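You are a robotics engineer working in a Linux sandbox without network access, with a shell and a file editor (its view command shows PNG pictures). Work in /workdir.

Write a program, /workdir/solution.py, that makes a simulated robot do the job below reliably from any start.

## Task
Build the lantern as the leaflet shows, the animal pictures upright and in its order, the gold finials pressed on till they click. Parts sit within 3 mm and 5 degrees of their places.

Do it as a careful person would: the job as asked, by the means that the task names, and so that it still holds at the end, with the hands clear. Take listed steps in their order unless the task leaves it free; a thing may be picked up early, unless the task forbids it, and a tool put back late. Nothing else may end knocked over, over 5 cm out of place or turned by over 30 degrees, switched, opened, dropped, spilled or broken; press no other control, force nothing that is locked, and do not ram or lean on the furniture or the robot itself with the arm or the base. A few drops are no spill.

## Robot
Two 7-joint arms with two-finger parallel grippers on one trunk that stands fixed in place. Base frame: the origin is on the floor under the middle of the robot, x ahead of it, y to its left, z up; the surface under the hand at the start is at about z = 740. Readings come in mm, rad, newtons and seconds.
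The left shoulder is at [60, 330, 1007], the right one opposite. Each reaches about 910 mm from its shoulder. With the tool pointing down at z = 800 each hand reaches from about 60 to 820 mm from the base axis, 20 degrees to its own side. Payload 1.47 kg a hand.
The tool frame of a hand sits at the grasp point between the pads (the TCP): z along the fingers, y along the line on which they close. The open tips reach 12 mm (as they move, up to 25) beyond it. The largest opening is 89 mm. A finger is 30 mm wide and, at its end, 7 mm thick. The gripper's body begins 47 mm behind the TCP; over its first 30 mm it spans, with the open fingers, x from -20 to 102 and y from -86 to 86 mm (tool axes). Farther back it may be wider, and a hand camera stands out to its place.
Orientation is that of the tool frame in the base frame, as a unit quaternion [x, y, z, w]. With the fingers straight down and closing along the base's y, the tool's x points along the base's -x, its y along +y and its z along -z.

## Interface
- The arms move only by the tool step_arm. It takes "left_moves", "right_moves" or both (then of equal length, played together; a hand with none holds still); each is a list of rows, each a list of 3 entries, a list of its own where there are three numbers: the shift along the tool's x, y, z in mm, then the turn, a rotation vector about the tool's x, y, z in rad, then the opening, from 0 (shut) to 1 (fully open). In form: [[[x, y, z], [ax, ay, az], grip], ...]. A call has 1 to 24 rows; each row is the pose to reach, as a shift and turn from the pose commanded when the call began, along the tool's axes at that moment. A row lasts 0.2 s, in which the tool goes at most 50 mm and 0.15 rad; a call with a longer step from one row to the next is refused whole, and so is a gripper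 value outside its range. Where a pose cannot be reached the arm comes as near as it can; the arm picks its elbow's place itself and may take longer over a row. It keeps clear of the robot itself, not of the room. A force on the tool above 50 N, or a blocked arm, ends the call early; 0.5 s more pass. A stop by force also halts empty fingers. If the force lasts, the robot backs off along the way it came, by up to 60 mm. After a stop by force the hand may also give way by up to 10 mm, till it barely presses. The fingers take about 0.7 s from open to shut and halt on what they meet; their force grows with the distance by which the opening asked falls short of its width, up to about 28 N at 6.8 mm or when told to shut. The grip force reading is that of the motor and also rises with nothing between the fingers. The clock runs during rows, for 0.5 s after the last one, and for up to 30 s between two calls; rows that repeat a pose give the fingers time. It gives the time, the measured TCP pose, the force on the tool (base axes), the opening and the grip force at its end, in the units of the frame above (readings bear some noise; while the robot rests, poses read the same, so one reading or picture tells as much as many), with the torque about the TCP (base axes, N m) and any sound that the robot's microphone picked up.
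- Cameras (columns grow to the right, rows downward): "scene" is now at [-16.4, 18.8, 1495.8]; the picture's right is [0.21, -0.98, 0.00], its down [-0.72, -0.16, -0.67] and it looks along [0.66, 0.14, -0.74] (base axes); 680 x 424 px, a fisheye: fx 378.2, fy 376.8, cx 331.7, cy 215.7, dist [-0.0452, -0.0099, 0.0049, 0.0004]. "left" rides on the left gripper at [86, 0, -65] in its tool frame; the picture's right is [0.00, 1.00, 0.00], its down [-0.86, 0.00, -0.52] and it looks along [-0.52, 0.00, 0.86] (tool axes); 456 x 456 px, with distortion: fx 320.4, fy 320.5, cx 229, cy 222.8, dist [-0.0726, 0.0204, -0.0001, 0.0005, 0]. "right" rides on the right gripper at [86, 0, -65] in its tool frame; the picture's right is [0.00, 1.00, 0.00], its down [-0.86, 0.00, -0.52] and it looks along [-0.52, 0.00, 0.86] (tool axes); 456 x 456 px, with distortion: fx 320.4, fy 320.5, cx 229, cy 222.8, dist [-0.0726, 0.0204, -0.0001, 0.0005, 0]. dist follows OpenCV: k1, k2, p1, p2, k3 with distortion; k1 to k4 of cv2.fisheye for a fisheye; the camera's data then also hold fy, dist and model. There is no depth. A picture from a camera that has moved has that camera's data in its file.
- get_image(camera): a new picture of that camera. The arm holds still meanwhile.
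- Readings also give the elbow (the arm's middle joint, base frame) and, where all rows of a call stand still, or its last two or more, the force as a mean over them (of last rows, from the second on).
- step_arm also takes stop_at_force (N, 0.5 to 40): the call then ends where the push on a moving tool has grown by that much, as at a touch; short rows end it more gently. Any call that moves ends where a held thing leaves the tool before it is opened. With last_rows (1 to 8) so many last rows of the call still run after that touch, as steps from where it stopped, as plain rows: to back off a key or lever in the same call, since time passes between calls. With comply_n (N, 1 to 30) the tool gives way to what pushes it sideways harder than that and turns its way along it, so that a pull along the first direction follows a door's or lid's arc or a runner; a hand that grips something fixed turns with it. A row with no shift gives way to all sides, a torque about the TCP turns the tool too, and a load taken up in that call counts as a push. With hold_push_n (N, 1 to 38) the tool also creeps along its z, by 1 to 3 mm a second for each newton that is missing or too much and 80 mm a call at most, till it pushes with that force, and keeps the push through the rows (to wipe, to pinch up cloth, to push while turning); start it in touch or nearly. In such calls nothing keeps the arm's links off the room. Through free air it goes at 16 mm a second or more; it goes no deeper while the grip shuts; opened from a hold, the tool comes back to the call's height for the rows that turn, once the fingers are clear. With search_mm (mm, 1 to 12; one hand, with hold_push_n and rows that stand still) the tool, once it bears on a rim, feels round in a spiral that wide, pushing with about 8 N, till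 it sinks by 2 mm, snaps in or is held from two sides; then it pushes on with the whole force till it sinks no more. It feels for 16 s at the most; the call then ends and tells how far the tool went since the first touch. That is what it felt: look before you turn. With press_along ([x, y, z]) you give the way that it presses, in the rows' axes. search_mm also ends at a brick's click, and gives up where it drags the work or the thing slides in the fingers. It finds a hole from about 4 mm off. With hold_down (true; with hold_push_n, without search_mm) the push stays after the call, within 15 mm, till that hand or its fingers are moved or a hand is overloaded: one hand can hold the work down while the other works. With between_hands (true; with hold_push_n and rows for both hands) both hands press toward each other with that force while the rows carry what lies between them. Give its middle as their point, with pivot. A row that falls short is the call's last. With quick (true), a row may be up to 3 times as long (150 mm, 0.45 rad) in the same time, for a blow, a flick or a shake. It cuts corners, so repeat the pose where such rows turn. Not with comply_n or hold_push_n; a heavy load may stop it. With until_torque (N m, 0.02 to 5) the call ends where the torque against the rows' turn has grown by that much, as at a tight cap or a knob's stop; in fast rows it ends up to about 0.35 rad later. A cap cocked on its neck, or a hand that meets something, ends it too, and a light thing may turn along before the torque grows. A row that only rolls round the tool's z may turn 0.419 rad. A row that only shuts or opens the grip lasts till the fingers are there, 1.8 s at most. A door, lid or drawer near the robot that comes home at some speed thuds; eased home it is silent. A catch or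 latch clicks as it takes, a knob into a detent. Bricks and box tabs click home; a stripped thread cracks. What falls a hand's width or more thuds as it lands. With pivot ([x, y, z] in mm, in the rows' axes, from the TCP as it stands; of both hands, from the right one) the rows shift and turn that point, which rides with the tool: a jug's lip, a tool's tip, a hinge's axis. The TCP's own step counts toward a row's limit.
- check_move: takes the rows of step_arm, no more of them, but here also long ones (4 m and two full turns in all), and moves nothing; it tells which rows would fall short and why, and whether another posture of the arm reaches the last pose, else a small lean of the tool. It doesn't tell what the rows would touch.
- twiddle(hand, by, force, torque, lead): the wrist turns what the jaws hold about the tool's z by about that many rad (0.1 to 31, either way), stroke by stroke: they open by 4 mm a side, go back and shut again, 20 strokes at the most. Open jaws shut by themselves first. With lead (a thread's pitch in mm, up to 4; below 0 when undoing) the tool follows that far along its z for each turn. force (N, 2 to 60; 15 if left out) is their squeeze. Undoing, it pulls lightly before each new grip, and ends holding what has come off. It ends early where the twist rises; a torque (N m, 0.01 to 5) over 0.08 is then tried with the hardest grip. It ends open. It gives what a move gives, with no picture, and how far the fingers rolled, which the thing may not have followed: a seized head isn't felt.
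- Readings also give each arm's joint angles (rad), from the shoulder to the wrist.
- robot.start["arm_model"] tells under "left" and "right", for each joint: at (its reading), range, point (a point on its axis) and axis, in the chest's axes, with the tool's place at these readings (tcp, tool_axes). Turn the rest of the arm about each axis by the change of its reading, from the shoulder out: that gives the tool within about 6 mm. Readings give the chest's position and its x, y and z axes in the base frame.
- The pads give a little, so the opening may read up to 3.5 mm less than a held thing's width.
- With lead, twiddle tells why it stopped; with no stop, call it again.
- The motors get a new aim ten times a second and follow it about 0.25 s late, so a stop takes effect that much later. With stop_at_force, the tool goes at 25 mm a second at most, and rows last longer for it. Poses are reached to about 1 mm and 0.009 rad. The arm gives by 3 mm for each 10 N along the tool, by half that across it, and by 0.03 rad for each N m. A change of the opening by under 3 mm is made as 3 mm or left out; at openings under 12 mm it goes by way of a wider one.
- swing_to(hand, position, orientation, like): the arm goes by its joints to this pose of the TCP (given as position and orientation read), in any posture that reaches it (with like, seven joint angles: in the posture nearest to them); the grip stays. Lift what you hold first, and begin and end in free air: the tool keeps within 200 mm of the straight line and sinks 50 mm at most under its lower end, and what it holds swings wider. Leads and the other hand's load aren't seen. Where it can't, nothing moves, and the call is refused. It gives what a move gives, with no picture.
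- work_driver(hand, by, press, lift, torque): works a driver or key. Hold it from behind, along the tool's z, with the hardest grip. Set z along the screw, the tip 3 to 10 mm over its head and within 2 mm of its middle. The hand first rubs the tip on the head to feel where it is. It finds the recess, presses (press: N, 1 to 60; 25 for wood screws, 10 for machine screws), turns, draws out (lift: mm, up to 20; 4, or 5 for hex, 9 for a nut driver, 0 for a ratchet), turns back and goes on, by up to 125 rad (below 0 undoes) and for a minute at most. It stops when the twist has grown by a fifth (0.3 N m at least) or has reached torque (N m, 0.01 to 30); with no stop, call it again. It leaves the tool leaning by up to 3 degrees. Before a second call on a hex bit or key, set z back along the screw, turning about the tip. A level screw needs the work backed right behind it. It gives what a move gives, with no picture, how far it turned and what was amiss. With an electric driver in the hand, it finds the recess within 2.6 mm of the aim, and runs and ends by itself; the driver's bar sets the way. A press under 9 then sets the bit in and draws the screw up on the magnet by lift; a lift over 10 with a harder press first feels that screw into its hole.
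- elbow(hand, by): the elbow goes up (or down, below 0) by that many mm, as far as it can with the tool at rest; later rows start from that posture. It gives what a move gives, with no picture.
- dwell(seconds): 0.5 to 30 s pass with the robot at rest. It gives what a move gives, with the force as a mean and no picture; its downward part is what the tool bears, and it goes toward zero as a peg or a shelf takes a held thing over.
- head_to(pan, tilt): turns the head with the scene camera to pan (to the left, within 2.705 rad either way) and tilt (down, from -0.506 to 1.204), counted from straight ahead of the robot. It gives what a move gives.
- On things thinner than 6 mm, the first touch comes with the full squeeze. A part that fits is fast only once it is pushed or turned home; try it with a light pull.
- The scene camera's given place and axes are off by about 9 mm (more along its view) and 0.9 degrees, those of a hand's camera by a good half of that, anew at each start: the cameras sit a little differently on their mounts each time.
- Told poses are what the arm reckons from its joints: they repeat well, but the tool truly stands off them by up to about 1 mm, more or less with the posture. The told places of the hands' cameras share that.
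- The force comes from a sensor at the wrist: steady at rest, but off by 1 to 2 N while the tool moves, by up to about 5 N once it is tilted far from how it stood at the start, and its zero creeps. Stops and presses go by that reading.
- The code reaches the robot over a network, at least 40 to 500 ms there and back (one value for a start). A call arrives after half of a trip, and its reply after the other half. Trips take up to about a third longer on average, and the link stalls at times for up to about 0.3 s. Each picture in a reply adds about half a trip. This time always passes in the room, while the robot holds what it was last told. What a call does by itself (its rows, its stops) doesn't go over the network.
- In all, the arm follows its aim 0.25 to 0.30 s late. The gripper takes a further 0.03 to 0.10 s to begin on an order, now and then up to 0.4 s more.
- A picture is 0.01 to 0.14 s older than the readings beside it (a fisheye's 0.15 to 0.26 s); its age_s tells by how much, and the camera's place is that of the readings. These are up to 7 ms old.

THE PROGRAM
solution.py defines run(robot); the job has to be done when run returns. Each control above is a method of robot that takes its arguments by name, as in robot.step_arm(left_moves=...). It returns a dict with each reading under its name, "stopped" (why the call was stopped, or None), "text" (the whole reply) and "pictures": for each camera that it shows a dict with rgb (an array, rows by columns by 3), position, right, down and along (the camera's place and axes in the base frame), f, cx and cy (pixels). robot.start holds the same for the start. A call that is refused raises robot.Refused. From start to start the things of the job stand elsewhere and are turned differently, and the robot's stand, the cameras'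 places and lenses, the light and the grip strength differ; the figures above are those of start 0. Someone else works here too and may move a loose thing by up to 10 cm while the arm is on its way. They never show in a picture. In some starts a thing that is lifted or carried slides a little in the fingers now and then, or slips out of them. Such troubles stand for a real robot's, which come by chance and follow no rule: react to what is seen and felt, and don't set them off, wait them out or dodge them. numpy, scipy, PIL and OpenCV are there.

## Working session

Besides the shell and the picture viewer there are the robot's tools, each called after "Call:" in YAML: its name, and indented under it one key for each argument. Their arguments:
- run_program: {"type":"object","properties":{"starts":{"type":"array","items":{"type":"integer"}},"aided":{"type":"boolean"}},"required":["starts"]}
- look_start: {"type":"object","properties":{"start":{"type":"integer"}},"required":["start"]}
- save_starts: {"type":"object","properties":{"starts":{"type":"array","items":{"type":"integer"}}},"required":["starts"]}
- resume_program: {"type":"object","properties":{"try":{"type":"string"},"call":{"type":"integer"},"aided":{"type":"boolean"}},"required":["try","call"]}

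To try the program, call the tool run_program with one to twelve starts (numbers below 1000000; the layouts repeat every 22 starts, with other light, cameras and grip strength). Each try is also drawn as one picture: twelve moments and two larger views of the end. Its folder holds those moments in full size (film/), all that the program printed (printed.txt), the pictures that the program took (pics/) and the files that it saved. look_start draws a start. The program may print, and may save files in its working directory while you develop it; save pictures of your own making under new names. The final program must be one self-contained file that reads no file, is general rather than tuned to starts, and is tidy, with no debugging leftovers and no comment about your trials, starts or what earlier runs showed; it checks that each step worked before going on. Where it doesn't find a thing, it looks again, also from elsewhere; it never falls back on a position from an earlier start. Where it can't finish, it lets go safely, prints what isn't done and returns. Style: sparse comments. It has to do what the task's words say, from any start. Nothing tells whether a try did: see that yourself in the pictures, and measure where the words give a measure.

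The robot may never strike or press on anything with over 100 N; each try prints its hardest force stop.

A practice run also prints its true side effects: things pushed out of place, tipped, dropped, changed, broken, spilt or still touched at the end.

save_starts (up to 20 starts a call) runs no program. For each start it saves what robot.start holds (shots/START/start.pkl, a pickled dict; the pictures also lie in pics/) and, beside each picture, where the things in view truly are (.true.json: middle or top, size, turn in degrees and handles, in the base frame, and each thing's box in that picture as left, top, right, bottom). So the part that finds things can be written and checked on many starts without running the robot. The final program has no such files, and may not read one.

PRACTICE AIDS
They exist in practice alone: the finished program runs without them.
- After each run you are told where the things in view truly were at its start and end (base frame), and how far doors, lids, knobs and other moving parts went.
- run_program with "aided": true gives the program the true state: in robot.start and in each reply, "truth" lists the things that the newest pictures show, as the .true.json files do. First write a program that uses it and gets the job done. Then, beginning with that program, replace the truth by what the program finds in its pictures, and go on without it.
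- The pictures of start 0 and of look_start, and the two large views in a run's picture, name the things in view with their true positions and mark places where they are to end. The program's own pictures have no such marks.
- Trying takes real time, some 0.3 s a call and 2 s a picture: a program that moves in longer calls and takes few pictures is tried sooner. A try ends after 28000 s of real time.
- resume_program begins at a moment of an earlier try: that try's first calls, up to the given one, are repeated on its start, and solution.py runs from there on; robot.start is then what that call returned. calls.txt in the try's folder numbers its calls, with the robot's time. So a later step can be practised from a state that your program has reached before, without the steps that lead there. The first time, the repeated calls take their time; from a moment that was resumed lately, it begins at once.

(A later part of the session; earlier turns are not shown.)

```bash
cd /workdir/stage && cat b_vision.py
```

```text
# ---------------------------------------------------------------- pictures

class View:
    """A picture and the pose of its camera: a told pose and a correction to it."""

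    def __init__(self, picture, told, camera, hands):
        self.rgb = np.asarray(picture['rgb'], np.float32)
        self.told, self.camera, self.hands = told, camera, hands
        self.focal = vec(picture['f'], picture.get('fy', picture['f']))
        self.centre = vec(picture['cx'], picture['cy'])
        self.dist = np.r_[picture.get('dist', []), np.zeros(5)][:5]
        self.fisheye = picture.get('model') == 'fisheye'
        self.size = self.rgb.shape[1::-1]
        self.channels = {}
        logs = np.log(cv2.GaussianBlur(self.rgb, (0, 0), 0.7) + 6).transpose(2, 0, 1)
        self.tones = np.stack([logs[0] - logs[1], logs[1] - logs[2], logs.mean(0)], -1)
        self.tones -= self.wood_tone()
        light = self.tones[..., 2]
        self.tones[..., 1] += 0.12 * np.maximum(light, -0.8) + 0.3 * np.clip(light - 0.25, 0, 0.4)

    @property
    def T(self):
        return self.told @ self.camera.fix

    def wood_tone(self):
        """The table's tone here. A camera's first view, which is of the table, tells what to look for."""
        if self.camera.wood is None:
            points = np.mgrid[250:851:10, -350:651:10, TABLE:TABLE + 1].reshape(3, -1).T
            uv = self.project(points)
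            u, v = np.rint(uv[self.inside(uv) & ~Boxes(self.hands).cut(pos(self.T), points, 5)]).astype(int).T
            self.camera.wood = np.median(self.tones[v, u], 0)
        tones = self.tones[::3, ::3].reshape(-1, 3)
        wooden = (np.abs(tones - self.camera.wood) < (0.07, 0.12, 1.0)).all(1)
        return np.median(tones[wooden], 0) if wooden.mean() > 0.06 else self.camera.wood

    def pixels(self, P):
        """Pixels of points given in the camera's frame."""
        xy = P[:, :2] / np.maximum(P[:, 2:], 1.0)
        r2 = (xy ** 2).sum(1, keepdims=True) + 1e-12
        k = self.dist
        if self.fisheye:
            t2 = np.arctan(np.sqrt(r2)) ** 2
            xy = xy * np.sqrt(t2 / r2) * (1 + t2 * (k[0] + t2 * (k[1] + t2 * (k[2] + t2 * k[3]))))
        else:
            r2 = np.minimum(r2, 1.5)
            xy = (xy * (1 + r2 * (k[0] + r2 * (k[1] + r2 * k[4])) + 2 * (k[2] * xy[:, 1:] + k[3] * xy[:, :1]))
                  + r2 * vec(k[3], k[2]))
        return xy * self.focal + self.centre

    def project(self, points):
        return self.pixels(apply(inv(self.T), np.reshape(points, (-1, 3))))

    def on_level(self, uv, z):
        """Where the pixels' rays meet the height z."""
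        K = np.array([[self.focal[0], 0, self.centre[0]], [0, self.focal[1], self.centre[1]], [0, 0, 1]])
        uv = np.array(uv, float).reshape(-1, 1, 2)
        if self.fisheye:
            xy = cv2.fisheye.undistortPoints(uv, K, self.dist[:4])
        else:
            xy = cv2.undistortPoints(uv, K, self.dist)
        rays = np.c_[xy.reshape(-1, 2), np.ones(len(uv))] @ self.T[:3, :3].T
        return pos(self.T) + rays * (z - self.T[2, 3]) / np.minimum(rays[:, 2:], -1e-3)

    def inside(self, uv, margin=0):
        return ((uv >= margin) & (uv <= np.array(self.size) - 1 - margin)).all(-1)

    def paint(self, solids):
        """Mask of convex solids, each given by its corners in the camera's frame."""
        canvas = np.zeros(self.size[::-1], np.uint8)
        for P in solids:
            P = P[P[:, 2] > 5]
            if len(P) > 3:
                outline = cv2.convexHull(np.clip(self.pixels(P) * 8, -3e4, 3e4).astype(np.int32))
                cv2.fillConvexPoly(canvas, outline, 1, shift=3)
        return canvas

    def clear(self, groups, z):
        """Mask of the pixels that see down to the height z past the hands and the groups of (blocks, pose)."""
        width, height = (n // 4 for n in self.size)
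        uv = np.stack(np.meshgrid(np.arange(width), np.arange(height)), -1) * 4 + 1.5
        hidden = Boxes(self.hands + groups).cut(pos(self.T), self.on_level(uv, z), 3.0)
        return cv2.resize(np.float32(~hidden).reshape(height, width), self.size, interpolation=cv2.INTER_NEAREST)

    def channel(self, colour):
        """A picture that is near 1 on things of that colour and near 0 on the table."""
        if colour not in self.channels:
            self.channels[colour] = np.float32(COLOURS[colour](*self.tones.transpose(2, 0, 1)))
        return self.channels[colour]

    def shade(self, colour, points):
        """How much of that colour shows at the points."""
        return cv2.remap(self.channel(colour), np.float32(self.project(points))[None], None, cv2.INTER_LINEAR).mean()


class Camera:
    """What has been learnt about a camera: how it sits on its mount and how it sees the table's wood."""

    def __init__(self):
        self.fix, self.wood = np.eye(4), None


class Shape:
    """Convex solids whose outline is looked for, with the rims of holes in them and the creases round their tops."""

    def __init__(self, colour, solids, blocks, rims=(), creases=()):
        self.colour, self.blocks = colour, blocks
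        groups = [np.asarray(g, float) for g in (*solids, *rims, *creases)]
        self.points = np.vstack(groups)
        ends = np.cumsum([0] + [len(g) for g in groups])
        index = [np.arange(a, b) for a, b in zip(ends, ends[1:])]
        self.solids, marks = index[:len(solids)], index[len(solids):]
        self.rims, self.creases = marks[:len(rims)], marks[len(rims):]
        self.middle = (self.points.min(0) + self.points.max(0)) / 2


def lathe(profile, sides=32):
    t = (np.arange(sides) + 0.5) * 2 * np.pi / sides
    return np.vstack([np.c_[r * np.cos(t), r * np.sin(t), np.full(sides, z)] for r, z in profile])


def square(half, z):
    return np.array([(half, half, z), (-half, half, z), (-half, -half, z), (half, -half, z)], float)


def rounded(half, radius, levels):
    t = np.linspace(0, np.pi / 2, 6)
    arc = np.c_[np.cos(t), np.sin(t)] * radius + half - radius
    ring = np.vstack([arc, arc[::-1] * (-1, 1), -arc, arc[::-1] * (1, -1)])
    return np.vstack([np.c_[ring, np.full(len(ring), z)] for z in levels])


def along_loop(view, P, loop, spacing):
    """Evenly spaced points of a closed loop: their two corners, blend and outward pixel normal."""
    uv = view.pixels(P[loop])
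    edge = np.roll(uv, -1, 0) - uv
    length = np.hypot(*edge.T) + 1e-9
    ends = np.cumsum(length)
    count = int(min(ends[-1] / spacing, 600))
    at = (np.arange(count) + 0.5) * ends[-1] / max(count, 1)
    k = np.searchsorted(ends, at)
    part = 1 - (ends[k] - at) / length[k]
    a, b = loop[k], np.roll(loop, -1)[k]
    blend = part * P[a, 2] / (part * P[a, 2] + (1 - part) * P[b, 2])
    side = np.sign((uv[:, 0] * edge[:, 1] - uv[:, 1] * edge[:, 0]).sum())
    return a, b, blend, side * np.c_[edge[k, 1], -edge[k, 0]] / length[k, None]


def find_edges(image, uv, normal, reach):
    """Where along each normal the image falls most steeply, and by how much."""
    steps = np.arange(-reach - 1.5, reach + 1.6, 0.5)
    side = np.c_[-normal[:, 1], normal[:, 0]]
    profile = 0
    for k in (-1, 0, 1):
        at = ((uv + k * side)[:, None] + normal[:, None] * steps[None, :, None]).astype(np.float32)
        profile = profile + cv2.remap(image, at[..., 0], at[..., 1], cv2.INTER_CUBIC,
                                      borderMode=cv2.BORDER_REPLICATE) / 3
    fall, steps = profile[:, :-4] - profile[:, 4:], steps[2:-2]
    if fall.ndim == 3:
        fall = 2 * np.linalg.norm(fall, axis=2)
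    peak = (fall[:, 1:-1] >= fall[:, :-2]) & (fall[:, 1:-1] >= fall[:, 2:])
    k = np.argmax(peak * fall[:, 1:-1] * np.exp(-0.5 * (steps[1:-1] / reach) ** 2), 1) + 1
    rows = np.arange(len(uv))
    a, b, c = fall[rows, k - 1], fall[rows, k], fall[rows, k + 1]
    return steps[k] + 0.25 * np.clip((a - c) / np.minimum(a - 2 * b + c, -1e-6), -1, 1), b * peak[rows, k - 1]


class Sight:
    """A shape as one view should show it, among things (shape, pose) that may hide its edges.

    From close by the creases count too, and a long edge counts no more than a short one.
    """

    def __init__(self, view, shape, others=(), close=False):
        self.view, self.shape, self.close = view, shape, close
        self.screens = Boxes(view.hands + [(s.blocks, T) for s, T in others])
        self.alike = Boxes([(s.blocks, T) for s, T in others if s.colour == shape.colour])

    def loops(self, P):
        """Each loop of corners with its sort and the picture in which it shows."""
        view, shape = self.view, self.shape
        for sort, loops, image in (('outline', shape.solids, view.channel(shape.colour)),
                                   ('rim', shape.rims, view.channel('hole')),
                                   ('crease', shape.creases * self.close, view.rgb / 90)):
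            for loop in loops:
                if P[loop, 2].min() > 5:
                    yield sort, loop, image

    def measure(self, M, reach):
        """Find the edges near where they lie when the shape's pose in the camera's frame is M."""
        view, shape = self.view, self.shape
        P = apply(M, shape.points)
        found = [np.zeros((0, 8))]
        for sort, loop, image in self.loops(P):
            outer, rest = sort == 'outline', [P[s] for s in shape.solids if s is not loop]
            if outer:
                loop = loop[cv2.convexHull(np.float32(P[loop, :2] / P[loop, 2:]), returnPoints=False).ravel()]
            a, b, blend, normal = along_loop(view, P, loop, 2.0)
            points = P[a] + (P[b] - P[a]) * blend[:, None]
            uv = view.pixels(points)
            keep = np.flatnonzero(view.inside(uv, 5))
            if outer:
                for solids, outs in ((rest, (0, 2)), ([P[c] for c in shape.creases * self.close], (-1.5, -4))):
                    covered = view.paint(solids)
                    for out in outs:
                        u, v = np.rint(uv[keep] + out * normal[keep]).astype(int).T
                        keep = keep[covered[v, u] == 0]
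            hidden = self.screens.cut(pos(view.T), apply(view.T, points[keep]))
            keep = keep[~(hidden | outer & self.alike.cut(pos(view.T), apply(view.T, 5 * points[keep])))]
            if len(keep):
                offset, strength = find_edges(image, uv[keep], normal[keep], reach)
                place = (uv[keep] * normal[keep]).sum(1) + offset
                found.append(np.c_[a[keep], b[keep], blend[keep], normal[keep], place, strength,
                                   np.full(len(keep), outer)])
        found = np.vstack(found)
        first, second = found[:, :2].T.astype(int)
        a, b = shape.points[first], shape.points[second]
        self.points, self.normal, self.place = a + (b - a) * found[:, 2:3], found[:, 3:5], found[:, 5]
        self.outer = found[:, 7]
        self.share = np.minimum(1, 8 / np.bincount(first)[first]) if self.close else np.ones(len(found))
        self.weight = np.clip((found[:, 6] - 0.06) / 0.14, 0, 1) * (0.5 + 0.5 * self.outer)

    def errors(self, M):
        return (self.view.pixels(apply(M, self.points)) * self.normal).sum(1) - self.place

    def evidence(self, T, shifts, upright=1.0):
        """For each shift of the pose T, how plainly the edges show; those upright in the picture may count less."""
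        M = inv(self.view.T) @ T
        self.measure(M, 2)
        weight = self.share * (self.normal ** 2 @ (upright, 1))
        if not len(weight):
            return np.zeros(len(shifts))
        P = apply(M, self.points) + (shifts @ self.view.T[:3, :3])[:, None]
        uv = self.view.pixels(P.reshape(-1, 3)).reshape(len(shifts), -1, 2)

        def fall(image):
            a, b = (cv2.remap(image, np.float32(uv + k * self.normal), None, cv2.INTER_LINEAR) for k in (-1, 1))
            return a - b

        step = np.linalg.norm(fall(self.view.tones), axis=2)
        colour = fall(self.view.channel(self.shape.colour))
        colour = np.where(self.outer, above(colour), np.abs(colour))
        step, colour = step / (step + 0.15), colour / (colour + 0.3)
        shown = np.where(self.outer, colour * (0.5 + step), step + colour)
        return (shown * self.view.inside(uv, 2)) @ weight


class Fit:
    """Adjusts x, zero beforehand give or take sigma, till the sights lie on the pictures' edges.

    poses(x) gives for each sight its shape's pose in the camera's frame. Blur may swell its outline a little.
    """

    def __init__(self, sights, poses, sigma, reach, start=()):
        if not sights:
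            raise Trouble('there is no view of it')
        n, shapes = len(sigma), list(dict.fromkeys(s.shape for s in sights))
        sigma = np.r_[sigma, np.full(len(shapes), 0.3)]
        x = np.zeros(len(sigma))
        x[:len(start)] = start / sigma[:len(start)]

        def errors(y):
            y = y * sigma
            return np.concatenate([s.errors(M) + y[n + shapes.index(s.shape)] * s.outer
                                   for s, M in zip(sights, poses(y[:n]))])

        for reach in [r for r in (30, 22, 15, 10, 7, 5, 3, 2, 2) if r <= reach + 1]:
            for sight, M in zip(sights, poses((x * sigma)[:n])):
                sight.measure(M, reach)
            weight, share = np.hstack([(s.weight, s.share) for s in sights])
            e = errors(x)
            J = np.column_stack([(errors(x + 0.01 * d) - e) / 0.01 for d in np.eye(len(x))])
            dx = np.zeros(len(x))
            for scale in (0.7 * reach, 0.4 * reach, 0.25 * reach, 0.25 * reach):
                w = weight * share / (1 + ((e + J @ dx) / scale) ** 2) ** 2
                H = J.T @ (J * w[:, None]) + np.eye(len(x))
                dx = -np.linalg.solve(H, J.T @ (w * e) + x)
            x += dx
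        self.x = (x * sigma)[:n]
        good = (np.abs(e + J @ dx) < 1.2) & (weight > 0.1)
        self.count = int(good.sum())
        self.score = good @ share / max(share.sum(), 12)


def nudge(x):
    return pose(x[:3], rot(x[3:6]))


def centred(T, shape, point):
    """The pose T, shifted over its level till the shape's middle is over or under the point."""
    return shift(*(point - apply(T, shape.middle))[:2]) @ T


class Search:
    """Looks over a whole view, at a coarse scale, for a shape in one of its resting poses."""

    def __init__(self, view, shape, rests, groups):
        self.view, self.shape, self.rests = view, shape, rests
        outline = apply(rests[0], shape.points)
        self.width, self.height = norm(np.ptp(outline, axis=0)), apply(rests[0], shape.middle)[2]
        pixels = self.width * view.focal[0] / max(1.2 * (view.T[2, 3] - self.height), 60)
        self.shrink = int(np.clip(np.ceil(pixels / 75), 1, 8))
        clear = view.clear(groups, outline[:, 2].max())
        scale = 1 / self.shrink
        self.image, self.clear = (cv2.resize(i, None, fx=scale, fy=scale, interpolation=cv2.INTER_AREA)
                                  for i in (np.minimum(view.channel(shape.colour), 1) * clear, clear))

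    def correlate(self, T, span):
        """Slide T over its level, by up to span pixels, to where the shape stands out most.

        Gives by how much it stands out, the share of it that is in view and the pose.
        """
        P = apply(inv(self.view.T) @ T, self.shape.points)
        uv = (self.view.pixels(P) + 0.5) / self.shrink - 0.5
        ring = int(np.clip(np.ptp(uv, axis=0).min() / 6, 2, 4))
        low = np.floor(uv.min(0)).astype(int) - ring - 1
        size = np.ceil(uv.max(0)).astype(int) + ring + 2 - low
        if size.max() > 300 or P[:, 2].min() < 20:
            return 0.0, 0.0, T
        inner = np.zeros(size[::-1], np.uint8)
        for solid in self.shape.solids:
            cv2.fillConvexPoly(inner, cv2.convexHull(np.rint((uv[solid] - low) * 8).astype(np.int32)), 1, shift=3)
        outer = cv2.dilate(inner, np.ones((2 * ring + 1,) * 2, np.uint8)) - inner
        inner -= cv2.erode(inner, np.ones((2 * ring + 3,) * 2, np.uint8))
        move = np.array([[1, 0, span - low[0]], [0, 1, span - low[1]]], float)
        windows = [cv2.warpAffine(i, move, tuple(int(n) for n in size + 2 * span)) for i in (self.image, self.clear)]
        masks = [np.float32(mask) / max(int(mask.sum()), 1) for mask in (outer, inner)]
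        around, rim, within, share = (cv2.matchTemplate(w, mask, cv2.TM_CCORR) for mask in masks for w in windows)
        _, contrast, _, (u, v) = cv2.minMaxLoc(within / np.maximum(share, 0.6) - around / np.maximum(rim, 0.2))
        middle = apply(T, self.shape.middle)
        there = self.view.on_level(self.view.project(middle) + (vec(u, v) - span) * self.shrink, middle[2])[0]
        return contrast, float(share[v, u]), shift(*(there - middle)) @ T

    def candidates(self, allowed):
        v, u = np.nonzero(cv2.blur(self.image, (2, 2)) > 0.35)
        if not len(u):
            return []
        seeds = self.view.on_level((np.c_[u, v] + 0.5) * self.shrink - 0.5, self.height)
        seeds = seeds[allowed(seeds)]
        _, cell, counts = np.unique(np.floor(seeds[:, :2] / (0.5 * self.width + 15)) @ (1, 1000), False, True, True)
        found = []
        for k in np.argsort(-counts)[:40]:
            seed = seeds[cell == k].mean(0)
            span = int(0.4 * self.width * self.view.focal[0] / self.shrink / norm(seed - pos(self.view.T))) + 3
            for reach in (span, span // 3 + 2):
                contrast, _, T = max((self.correlate(centred(rest, self.shape, seed), reach) for rest in self.rests),
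                                     key=lambda c: c[0])
                seed = apply(T, self.shape.middle)
                if contrast < 0.1 or not allowed(seed[None])[0]:
                    break
            else:
                found.append((contrast, T))
        return found
```

```bash
cd /workdir/stage && cat d_arms.py
```

```text
# ---------------------------------------------------------------- arms

class Chain:
    """Forward and inverse kinematics of one arm."""

    def __init__(self, model, chest):
        self.at = np.array(model['at'])
        self.low, self.high = np.array(model['range']).T
        self.points = np.array(model['point']) + chest
        self.axes = np.array([unit(a) for a in model['axis']])
        self.tool = pose(np.array(model['tcp']) + chest, rot(rotvec(np.array(model['tool_axes']).T)))
        self.shoulder = self.points[0]
        self.hand = np.sign(self.axes[0][2])

    def forward(self, q):
        R, t = np.eye(3), np.zeros(3)
        points, axes = np.empty((7, 3)), np.empty((7, 3))
        for i in range(7):
            points[i], axes[i] = R @ self.points[i] + t, R @ self.axes[i]
            R = R @ rot(self.axes[i] * (q[i] - self.at[i]))
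            t = points[i] - R @ self.points[i]
        return pose(t, R) @ self.tool, points, axes

    def solve(self, T, q, steps=25):
        """Joint angles for T with the elbow up, the last joint unbounded; None if out of reach."""
        q = np.array(q, float)
        for i in range(steps):
            now, points, axes = self.forward(q)
            e = np.r_[(pos(T) - pos(now)) / 300, cv2.Rodrigues(T[:3, :3] @ now[:3, :3].T)[0].ravel()]
            if norm(e) < 1e-3 and i > 1:
                return q
            J = np.vstack([np.cross(axes, pos(now) - points).T / 300, axes.T])
            back = J.T @ np.linalg.inv(J @ J.T + 1e-4 * np.eye(6))
            relax = np.zeros(7)
            relax[2] = -0.5 * q[2] * (i < 8)
            dq = back @ (e - J @ relax) + relax
            q += dq * min(1.0, 0.6 / (np.abs(dq).max() + 1e-9))
            q[:6] = np.clip(q[:6], self.low[:6] + 0.03, self.high[:6] - 0.03)
            q[3] = max(q[3], 0.54)
        return None

    def posture(self, T):
        """The usual posture for T; None if that is too far out, or too far across toward the other shoulder."""
        out = pos(T) - 250 * T[:3, 2] - self.shoulder
        if norm(out) > 730 or -np.sign(self.shoulder[1]) * heading(out) > 1.2:
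            return None
        q = vec(self.hand * heading(out), 0.3, 0, 1.6, 0, 1.25, 0)
        now = self.forward(q)[0]
        q[6] = -self.hand * wrap(heading(rot(-align(-EZ, T[:3, 2])) @ T[:3, 0]) - yaw_of(now))
        usual, q = q, self.solve(T, q)
        if q is None or np.abs(q - usual)[[0, 2]].max() > 0.5 or abs(wrap(q[6])) > self.high[6] - 0.12:
            return None
        return np.r_[q[:6], wrap(q[6])]


class Arm:
    """One arm, and the part that it holds: `grip` is the tool's pose in the part's frame."""

    def __init__(self, bot, name):
        start = bot.robot.start
        self.bot, self.name = bot, name
        self.chain = Chain(start['arm_model'][name], np.array(start['chest position']))
        self.part, self.grip, self.width = None, None, 0.0
        self.read(start)
        self.aim = self.at
        self.opening = min(FULL_GAP, self.gap)

    def read(self, reply):
        self.at = pose(reply[self.name + '_position'],
                       Rotation.from_quat(reply[self.name + '_orientation']).as_matrix())
        self.q = np.array(reply[self.name + '_joint angles'])
        self.gap = reply[self.name + '_finger_gap']
        self.force, self.moment = np.array(reply[self.name + '_force']), np.array(reply[self.name + '_moment'])
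        if self.part:
            self.part.T = self.at @ inv(self.grip)

    def check_hold(self):
        if self.part and self.gap < self.width / 2:
            part, self.part, self.aim = self.part, None, self.at
            raise Lost(part)

    def send(self, poses, **options):
        """One step_arm call through absolute poses; tells why it stopped, if it did."""
        steps = [inv(self.aim) @ T for T in poses]
        grip = float(np.clip(self.opening / FULL_GAP, 0, 1))
        rows = [[pos(S).tolist(), rotvec(S[:3, :3]).tolist(), grip] for S in steps]
        stopped = self.bot.call('step_arm', **{self.name + '_moves': rows}, **options)['stopped']
        self.aim = poses[-1] if options and not stopped else self.at
        return stopped

    def follow(self, poses):
        for k in range(0, len(poses), 24):
            stopped = self.send(poses[k:k + 24])
            if stopped:
                raise Trouble('the %s arm was stopped: %s' % (self.name, stopped))

    def move(self, goal, step=40.0, within=2.0):
        start, force = self.at, norm(self.force)
        for _ in range(3):
            self.follow(between(self.aim, goal, step))
            if norm(self.force) > force + 10:
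                self.follow(between(self.aim, start, step))
                raise Trouble('the %s hand met something' % self.name)
            distance, bend = apart(self.at, goal)
            if distance < within and bend < 0.015:
                return
        if distance > 4 or bend > 0.04:
            raise Trouble('the %s arm fell %.0f mm short' % (self.name, distance))

    def feel(self, goal, force, step):
        """Go straight down on the goal till something pushes back; tells whether it did."""
        poses, before = between(raised(goal, self.aim[2, 3] - goal[2, 3]), goal, step), self.force
        for k in range(0, len(poses), 24):
            if self.send(poses[k:k + 24], stop_at_force=force) or self.force[2] - before[2] > force:
                return True
        return False

    def withdraw(self, way):
        """Shift the tool by a vector, slowly at first."""
        goal = shift(*way) @ self.at
        self.send([shift(*(way * k ** 2 / 64)) @ self.aim for k in range(1, 9)])
        if apart(self.at, goal)[0] > 4:
            self.move(goal)

    def swing(self, T, q):
        """Go by the joints to the posture q, which gives T; if that is refused, go the same way in rows."""
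        try:
            stopped = self.bot.call('swing_to', hand=self.name, position=pos(T).tolist(), like=q.tolist(),
                                    orientation=Rotation.from_matrix(T[:3, :3]).as_quat().tolist())['stopped']
        except Refusal:
            way = [self.aim] + [self.chain.forward(on)[0] for on in np.linspace(self.q, q, 6)[1:-1]] + [T]
            return self.follow([S for A, B in zip(way, way[1:]) for S in between(A, B, 40)])
        self.aim = self.at if stopped else T
        if stopped:
            raise Trouble('the %s arm was stopped: %s' % (self.name, stopped))

    def jaws(self, opening):
        if opening != self.opening:
            self.opening = opening
            self.send([self.aim])

    def let_go(self, opening):
        self.part = None
        self.jaws(opening)


class Bot:
    def __init__(self, robot):
        self.robot = robot
        self.arms = Arm(self, 'left'), Arm(self, 'right')
        self.clicks = 0

    def other(self, arm):
        return self.arms[arm is self.arms[0]]

    def call(self, name, **arguments):
        try:
            reply = getattr(self.robot, name)(**arguments)
        except self.robot.Refused as refusal:
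            raise Refusal('%s was refused: %s' % (name, refusal)) from None
        self.clicks += len(re.findall(r'heard:.*(?:snap|click)', reply['text']))
        if 'left_position' in reply:
            for arm in self.arms:
                arm.read(reply)
            for arm in self.arms:
                arm.check_hold()
        return reply
```

```bash
cd /workdir/stage && cat e_world.py
```

```text
# ---------------------------------------------------------------- what stands where

class Thing:
    def __init__(self, shape, T, strayed):
        self.shape, self.T, self.home, self.strayed = shape, T, T, strayed
        self.failed = []

    @property
    def middle(self):
        return apply(self.T, self.shape.middle)


def distinct(shape, found):
    """Of the (score, pose) pairs, the best at each place."""
    kept = []
    for score, T in sorted(found, key=lambda f: -f[0]):
        if all(norm(apply(T, shape.middle) - apply(other, shape.middle)) > 20 for _, other in kept):
            kept.append((score, T))
    return kept


class World:
    def __init__(self):
        self.things = []
        self.low, self.high = vec(150, -700), vec(1150, 900)

    def add(self, shape, T, strayed=False):
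        self.things.append(Thing(shape, T, strayed))
        return self.things[-1]

    def others(self, *without):
        return [(t.shape, t.T) for t in self.things if t not in without]

    def groups(self, *without):
        return [(shape.blocks, T) for shape, T in self.others(*without)]

    def on_table(self, points, margin=0.0):
        return ((points[:, :2] > self.low + margin) & (points[:, :2] < self.high - margin)).all(1)

    def find_table(self, view):
        grid = np.stack(np.meshgrid(np.arange(100, 1300, 4.0), np.arange(-900, 1100, 4.0), [TABLE]), -1)[:, :, 0]
        uv = np.float32(view.project(grid).reshape(grid.shape[:2] + (2,)))
        tones = cv2.blur(cv2.remap(view.tones, uv, None, cv2.INTER_LINEAR, borderValue=(1, 1, 1)), (3, 3))
        wood = (np.abs(tones[..., 0] + tones[..., 1]) < 0.19) & (tones[..., 2] > -0.7)
        _, labels = cv2.connectedComponents(cv2.morphologyEx(np.uint8(wood), cv2.MORPH_OPEN, np.ones((7, 7))))
        top = labels == 1 + np.argmax(np.bincount(labels.ravel(), minlength=2)[1:])
        x, y = (np.ma.array(grid[..., k], mask=~top) for k in (0, 1))
        self.low = vec(np.percentile(x.min(1).compressed(), 35), np.percentile(y.min(0).compressed(), 30))
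        self.high = vec(np.percentile(x.max(1).compressed(), 90), np.percentile(y.max(0).compressed(), 70))

    def fit(self, views, shape, starts, frame, sigma, reach, without=(), close=False):
        """The best fit, and its pose, from starts that may be off by sigma along and about the axes of a frame."""
        views = [v for v in views if v.inside(v.project(apply(starts[0], shape.middle)), -60)[0]] or views
        sights = [Sight(v, shape, self.others(*without), close) for v in views]
        found = []
        for start in starts:
            def moved(x):
                return frame @ nudge(x) @ inv(frame) @ start

            fit = Fit(sights, lambda x: [inv(v.T) @ moved(x) for v in views], sigma, reach)
            found.append((fit, moved(fit.x)))
        return max(found, key=lambda f: f[0].score)

    def slide(self, views, shape, T, reach, without=()):
        """Fit a thing's place and turn on its level."""
        return self.fit(views, shape, [T], pose(apply(T, shape.middle)), (10, 10, 0, 0, 0, 0.2), reach, without)

    def find(self, views, shape, rests, count=1, near=None, leads=None):
        """(score, pose) for up to `count` things of that shape which aren't known yet, the clearest first."""
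        groups = self.groups()
        taken = Boxes(groups)

        def allowed(points):
            free = self.on_table(points)
            for base in (t for t in self.things if t.shape is BASE):
                free &= np.abs(apply(inv(base.T), points)[:, :2]).max(1) > 78
            return free & (near is None or np.hypot(*(points - near[0]).T[:2]) < near[1])

        searches = [Search(view, shape, rests, groups) for view in views]
        hints = []
        for search in searches[:leads]:
            for _, T in distinct(shape, search.candidates(allowed))[:count + 5]:
                contrast, share = np.array([s.correlate(T, 3)[:2] for s in searches]).T
                hints.append((contrast @ share / (share.sum() + 0.1), T))
        rated = []
        for contrast, T in distinct(shape, hints)[:count + 4]:
            fit, T = self.slide(views, shape, T, 6 * max(s.shrink for s in searches))
            middle = apply(T, [shape.middle])
            if contrast > 0.1 and allowed(middle)[0] and taken.gaps(middle).min() > 6:
                rated.append((contrast * fit.score, T))
        return [found for found in distinct(shape, rated)[:count] if found[0] > 0.05]

    def find_strays(self, views, kind, count, near=None):
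        """Add up to `count` parts, however they have come to rest."""
        found = [f for rests in kind.rests for f in self.find(views, kind.shape, rests, count, near)]
        found = [T for score, T in distinct(kind.shape, found)[:count] if not near or score > 0.1]
        # Only its flame tells which way round a lying candle is.
        if kind.shape is CANDLE and found and tilt_of(found[0]) > 1:
            found = [max((found[0], end_for_end(found[0], CANDLE.middle)),
                         key=lambda T: sum(view.shade('gold', apply(T, FLAME)) for view in views))]
        return [self.add(kind.shape, T, True) for T in found]

    def survey(self, views):
        """Add what stands around the base, the large things first so that they explain their pictures."""
        def place(shape, rests, count=1, leads=None):
            return [self.add(shape, T) for _, T in self.find(views, shape, rests, count, leads=leads)]

        leaning = [level((0, 0, TABLE), rad(a)) @ turn(rad(31) * EY) for a in range(-15, 16, 5)]
        for leaflet in place(LEAFLET, leaning, leads=1):
            self.add(PROP, level(pos(leaflet.T), yaw_of(leaflet.T)))
        for shape in (CARTON, PAD):
            place(shape, standing(0, np.pi, 12), leads=1)
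        for _, T in self.find(views, POST_ROW, standing(9, np.pi, 24), leads=4):
            self.add(RACK, shift(z=TABLE - T[2, 3]) @ T)
            for x in POST_SLOTS:
                self.add(POST, T @ shift(x))
        panes = [pane for name in ('dog', 'bear', 'cat', 'rabbit')
                 for pane in place(PANES[name], standing(6, np.pi, 12))]
        for a, b in combinations(panes, 2):
            if abs(norm(a.middle - b.middle) - PANE_SPACING) < 15:
                self.add(STAND, level(np.r_[(a.middle + b.middle)[:2] / 2, TABLE], heading(a.middle - b.middle)))
        for frame in place(FRAME, standing(16, np.pi / 2, 6)):
            self.add(REST, shift(z=TABLE - frame.T[2, 3]) @ frame.T)
        for name, count in (('roof', 1), ('candle', 1), ('rail', 4), ('finial', 4)):
            place(KINDS[name].shape, KINDS[name].rests[0], count)
```

```bash
cd /workdir/stage && cat f_plan.py
```

```text
# ---------------------------------------------------------------- planning

HOVER = 75.0
LOOK = 25.0


class Hold:
    """An arm with one grip on a part that is, or counts as being, at the pose T."""

    def __init__(self, cost, arm, grip, T):
        self.cost, self.arm, self.grip, self.T = cost, arm, grip, T

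    @property
    def tool(self):
        return self.T @ self.grip


class Room:
    """What the arms have to keep clear of just now, and the ways that this leaves them."""

    def __init__(self, world, arms, groups):
        # A wall runs past the table's right edge, and past the elbow where that stands over its shoulder.
        side = min(world.low[1] - 35, arms[1].chain.shoulder[1] - 135)
        wall = block((-500, 1500), (side - 200, side), (0, 2500))
        self.world, self.arms, self.groups = world, arms, groups
        self.boxes = Boxes(groups + [([wall], np.eye(4))])

    def gaps(self, arm, q, points, radii, enough):
        """Distances of the points on the hand, and of the arm, from the things; and of all from the table."""
        T, joints, _ = arm.chain.forward(q)
        points = apply(T, points)
        limbs = np.array([joints[3], (joints[3] + joints[4]) / 2, joints[4], joints[6]])
        thick = vec(122, 90, 70, 55)
        return (np.r_[self.boxes.gaps(points, radii, enough), self.boxes.gaps(limbs, thick, enough)],
                min((points[:, 2] - radii).min(), (limbs[:, 2] - thick).min()) - TABLE)

    def stance(self, arm, T, gap, rise):
        """The cost of coming down to the tool pose T from `rise` above it."""
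        points, radii = hand_points(gap, 6)
        if (apply(T, points)[:, 2] - radii).min() < TABLE + 0.7:
            return np.inf
        q, cost = arm.chain.posture(raised(T, rise)), 0.0
        for height in (rise, rise / 2, 15, 0):
            q = None if q is None else arm.chain.solve(raised(T, height), q)
            if q is None or abs(q[6]) > arm.chain.high[6] - 0.1:
                return np.inf
            gaps = self.gaps(arm, q, points, radii, 12)[0]
            if gaps.min() < 0.3:
                return np.inf
            cost = max(cost, (above(10 - gaps) ** 2).sum() / 25 + 6 * above(0.85 - q[3]))
        return cost

    def hold(self, kind, arm, grip, T, rise=None):
        """The best way to take a part at T or, coming from `rise` above, to put it there."""
        gap, best = kind.release if rise else kind.opening, Hold(np.inf, arm, grip, T)
        for (cost, askew), S in product(kind.askew[:1] if rise else kind.askew, kind.turns):
            if cost < best.cost:
                there = T @ askew @ S
                lift = TABLE + 1.2 - apply(there @ grip, hand_points(gap, 6)[0])[:, 2].min()
                there = raised(there, lift) if 0 < lift < (2 if rise else 6 * bool(cost)) else there
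                cost += self.stance(arm, there @ grip, gap, rise or HOVER)
                best = Hold(cost, arm, grip, there) if cost < best.cost else best
        return best

    def holds(self, kind, T, rise=None, failed=()):
        """All the workable holds at T, the cheapest first."""
        found = []
        for (cost, grip), arm in product(kind.grips, self.arms):
            found.append(self.hold(kind, arm, grip, T, rise))
            found[-1].cost += cost / 2 + sum(0.7 + 2 * (h.grip is grip) for h in failed if h.arm is arm)
        return sorted((h for h in found if h.cost < np.inf), key=lambda h: h.cost)

    def match(self, kind, holds, T, rise=None, bound=np.inf):
        """The cheapest of the holds that also works at T: the cost of both, that hold and the one at T."""
        best = bound, None, None
        for hold in holds:
            if hold.cost < best[0]:
                other = self.hold(kind, hold.arm, hold.grip, T, rise)
                if hold.cost + other.cost < best[0]:
                    best = hold.cost + other.cost, hold, other
        return best

    def spots(self, kind):
        """Poses in which a part can be set down on the table for a while, those between the arms first."""
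        grid = np.array([(x, y, TABLE + 10) for x in np.arange(90, 400, 50) + self.world.low[0]
                         for y in np.arange(self.world.low[1] + 200, self.world.high[1] - 200, 50)])
        grid = grid[self.boxes.distances(grid).min(0) > norm(kind.shape.points.max(0)[:2]) + 45]
        grid = grid[np.argsort(np.hypot(grid[:, 0] - 400, grid[:, 1]))[:12]]
        return [[shift(x, y) @ rest for rest in kind.rests[0]] for x, y, _ in grid]

    def relay(self, kind, takes, puts):
        """The cost and the four holds for going by way of the table."""
        best = np.inf, None
        for n, poses in enumerate(self.spots(kind)):
            if best[0] < takes[0].cost + puts[0].cost + 2 + 2 * n:
                break
            for T in poses:
                second, put, again = self.match(kind, puts[:4], T, None, best[0] - takes[0].cost)
                if put:
                    first, take, down = self.match(kind, takes[:4], T, HOVER, best[0] - second)
                    best = (first + second, [take, down, again, put]) if take else best
        return best

    def passing(self, kind, giver, receiver):
        """The two holds for passing a part from one hand's grip to the other's."""
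        yaw = np.pi / 2 * np.sign(giver.arm.chain.shoulder[1]) - heading(apply(giver.grip, -200 * EZ))
        options = []
        for x in (400, 460):
            T = level((x, 0, TABLE + 180), yaw)
            give = Hold(self.stance(giver.arm, T @ giver.grip, kind.opening, 20), giver.arm, giver.grip, T)
            beside = Room(self.world, self.arms, self.groups + [(hand_blocks(kind.release), give.tool)])
            options.append([give, beside.hold(kind, receiver.arm, receiver.grip, T)])
        return min(options, key=lambda pair: pair[0].cost + pair[1].cost)

    def handover(self, kind, takes, puts):
        """The cost and the holds for passing a pane, taken by its end, to the other hand and maybe back."""
        best = np.inf, None
        for take, put in product(takes, puts):
            if take.cost + put.cost < best[0] and take.grip[0, 3] > 25:
                helper = [Hold(0.0, arm, END_GRIP, None) for arm in self.arms if arm not in (take.arm, put.arm)]
                hands = [take, *helper, put]
                holds = [take, *(h for a, b in zip(hands, hands[1:]) for h in self.passing(kind, a, b)), put]
                cost = sum(h.cost for h in holds) + 4 * len(helper)
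                best = (cost, holds) if cost < best[0] else best
        return best

    def vantage(self, arm, point, distance, lean=0.0, side=0.0, spin=0.0):
        """A tool pose from which the camera looks at the point; `side` and `spin` count from straight outward."""
        out = point - arm.chain.shoulder
        side += heading(out)
        for back, more in sorted(product((0, 12, 25, 40), range(-120, 121, 30)), key=lambda c: c[0] + abs(c[1]) / 2):
            R = rot(lean * cross(EZ, vec(np.cos(side), np.sin(side), 0)) + rad(back) * unit(cross(out, EZ)))
            camera = pose(point, R) @ from_above((0, 0, 0), heading(out) + spin + rad(more)) @ turn(np.pi / 2 * EZ)
            T = camera @ shift(z=-distance) @ inv(MOUNT)
            q = arm.chain.posture(T)
            if q is not None and q[3] > 0.75 and self.gaps(arm, q, *hand_points(89, 20), 40)[0].min() > 20:
                return T
        return None

    def aside(self, arm, hover, gap):
        """A list with a free pose beside the hover from which to look, or an empty one."""
        inward = np.sign(hover[:3, 1] @ (arm.chain.shoulder - pos(hover)))
        options = [(raised(hover @ shift(y=45 * inward * side), up), up / 15 - side / 2)
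                   for up, side in product((0, 40, 80), (1, -1))]
        cost, T = min(((cost + 2 * self.stance(arm, T, gap, 0), T) for T, cost in options), key=lambda o: o[0])
        return [T] if cost < 12 else []

    def lifts(self, arm, T, q):
        """Straight ways up from T, or back along the tool: for each its end and the postures on it."""
        inward = unit((arm.chain.shoulder - pos(T)) * (1, 1, 0))
        found = [(T, [q])]
        for height in (60, 130, 200):
            for way in (EZ, EZ + 0.3 * inward, EZ + 0.6 * inward, EZ - T[:3, 2]):
                top, postures = shift(*(height / way[2] * way)) @ T, [q]
                for S in between(T, top, 20) if arm.chain.posture(top) is not None else ():
                    postures.append(None if postures[-1] is None else arm.chain.solve(S, postures[-1]))
                if len(postures) > 1 and postures[-1] is not None:
                    found.append((top, postures))
        return found

    def route(self, arm, goal, load):
        """A way to the goal: the pose to rise to, the postures to swing through and the pose to sink from."""
        points, radii = hand_points(round(arm.opening), 20)
        points, radii = np.vstack([points, load]), np.r_[radii, np.zeros(len(load))]

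        def clearance(postures):
            found = (self.gaps(arm, q, points, radii, 30) for q in postures)
            return min(min(gaps.min(), table) for gaps, table in found)

        def ends(T, q):
            """The roomiest lift to each height, and how much tighter it is than T itself."""
            here, best = min(clearance([q]), 10), {}
            for top, postures in self.lifts(arm, T, q):
                height, room = round(top[2, 3] - T[2, 3]), clearance(postures)
                if room > min(here, 2) - 1 and above(here - room) < best.get(height, (np.inf,))[0] - 1:
                    best[height] = above(here - room), top, postures[-1]
            return here, best

        last = arm.chain.posture(goal)
        if last is None:
            raise Trouble('out of reach for the %s arm' % arm.name)
        if self.gaps(arm, last, *hand_points(round(arm.opening), 6), 10)[0].min() < -2:
            raise Trouble('no room for the %s arm' % arm.name)
        (start, ups), (end, downs) = ends(arm.aim, arm.q), ends(goal, last)
        hubs = [arm.chain.posture(from_above(arm.chain.shoulder + (ahead, -inward * arm.chain.shoulder[1], 130), 0))
                for ahead, inward in ((370, 0.3), (470, 0))]
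        best = -np.inf, None
        for hub, (up, down) in product([None] + hubs, sorted(product(ups, downs), key=sum)):
            (loss, A, first), (more, B, _) = ups[up], downs[down]
            postures = [first, arm.chain.posture(B)]
            if hub is not None:
                postures.insert(1, np.r_[hub[:6], (first[6] + postures[1][6]) / 2])
            room = clearance(np.vstack([np.linspace(a, b, 2 + int(np.abs(a - b).max() / 0.05))
                                        for a, b in zip(postures, postures[1:])]))
            if room > min(start, end, 7) - 1 and room - 2 * max(loss, more) > best[0] + 1:
                best = room - 2 * max(loss, more), (A, postures, B)
            if best[0] > 20:
                break
        if best[1] is None:
            raise Trouble('no free way for the %s arm' % arm.name)
        return best[1]


def plan(world, arms, kind, parts, places):
    """Which of the parts to bring to one of the places, and the holds on its way: two for each carry."""
    rooms = {part: Room(world, arms, world.groups(part)) for part in parts}
    takes = ({arm.part: [Hold(0.0, arm, arm.grip, arm.part.T)] for arm in arms if arm.part} or
             {part: rooms[part].holds(kind, part.T, failed=part.failed) for part in parts})
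    parts = sorted((p for p in takes if takes[p]), key=lambda p: takes[p][0].cost)
    best, rise = (np.inf, None), max(kind.entry + LOOK, HOVER)
    for part, T in product(parts, places):
        cost, take, put = rooms[part].match(kind, takes[part], T, rise, best[0])
        best = (cost, (part, [take, put])) if take else best
    if best[0] > (30 if kind.shape in (POST, FRAME) else 7):
        for part, T in product(parts, places):
            puts = rooms[part].holds(kind, T, rise)
            by_way = rooms[part].handover if kind.thin else rooms[part].relay
            cost, holds = by_way(kind, takes[part], puts) if puts else (np.inf, None)
            if holds:
                best = min(best, (cost + 4, (part, holds)), key=lambda option: option[0])
                break
    if best[1] is None:
        raise Trouble('no grip reaches it')
    return best[1]
```

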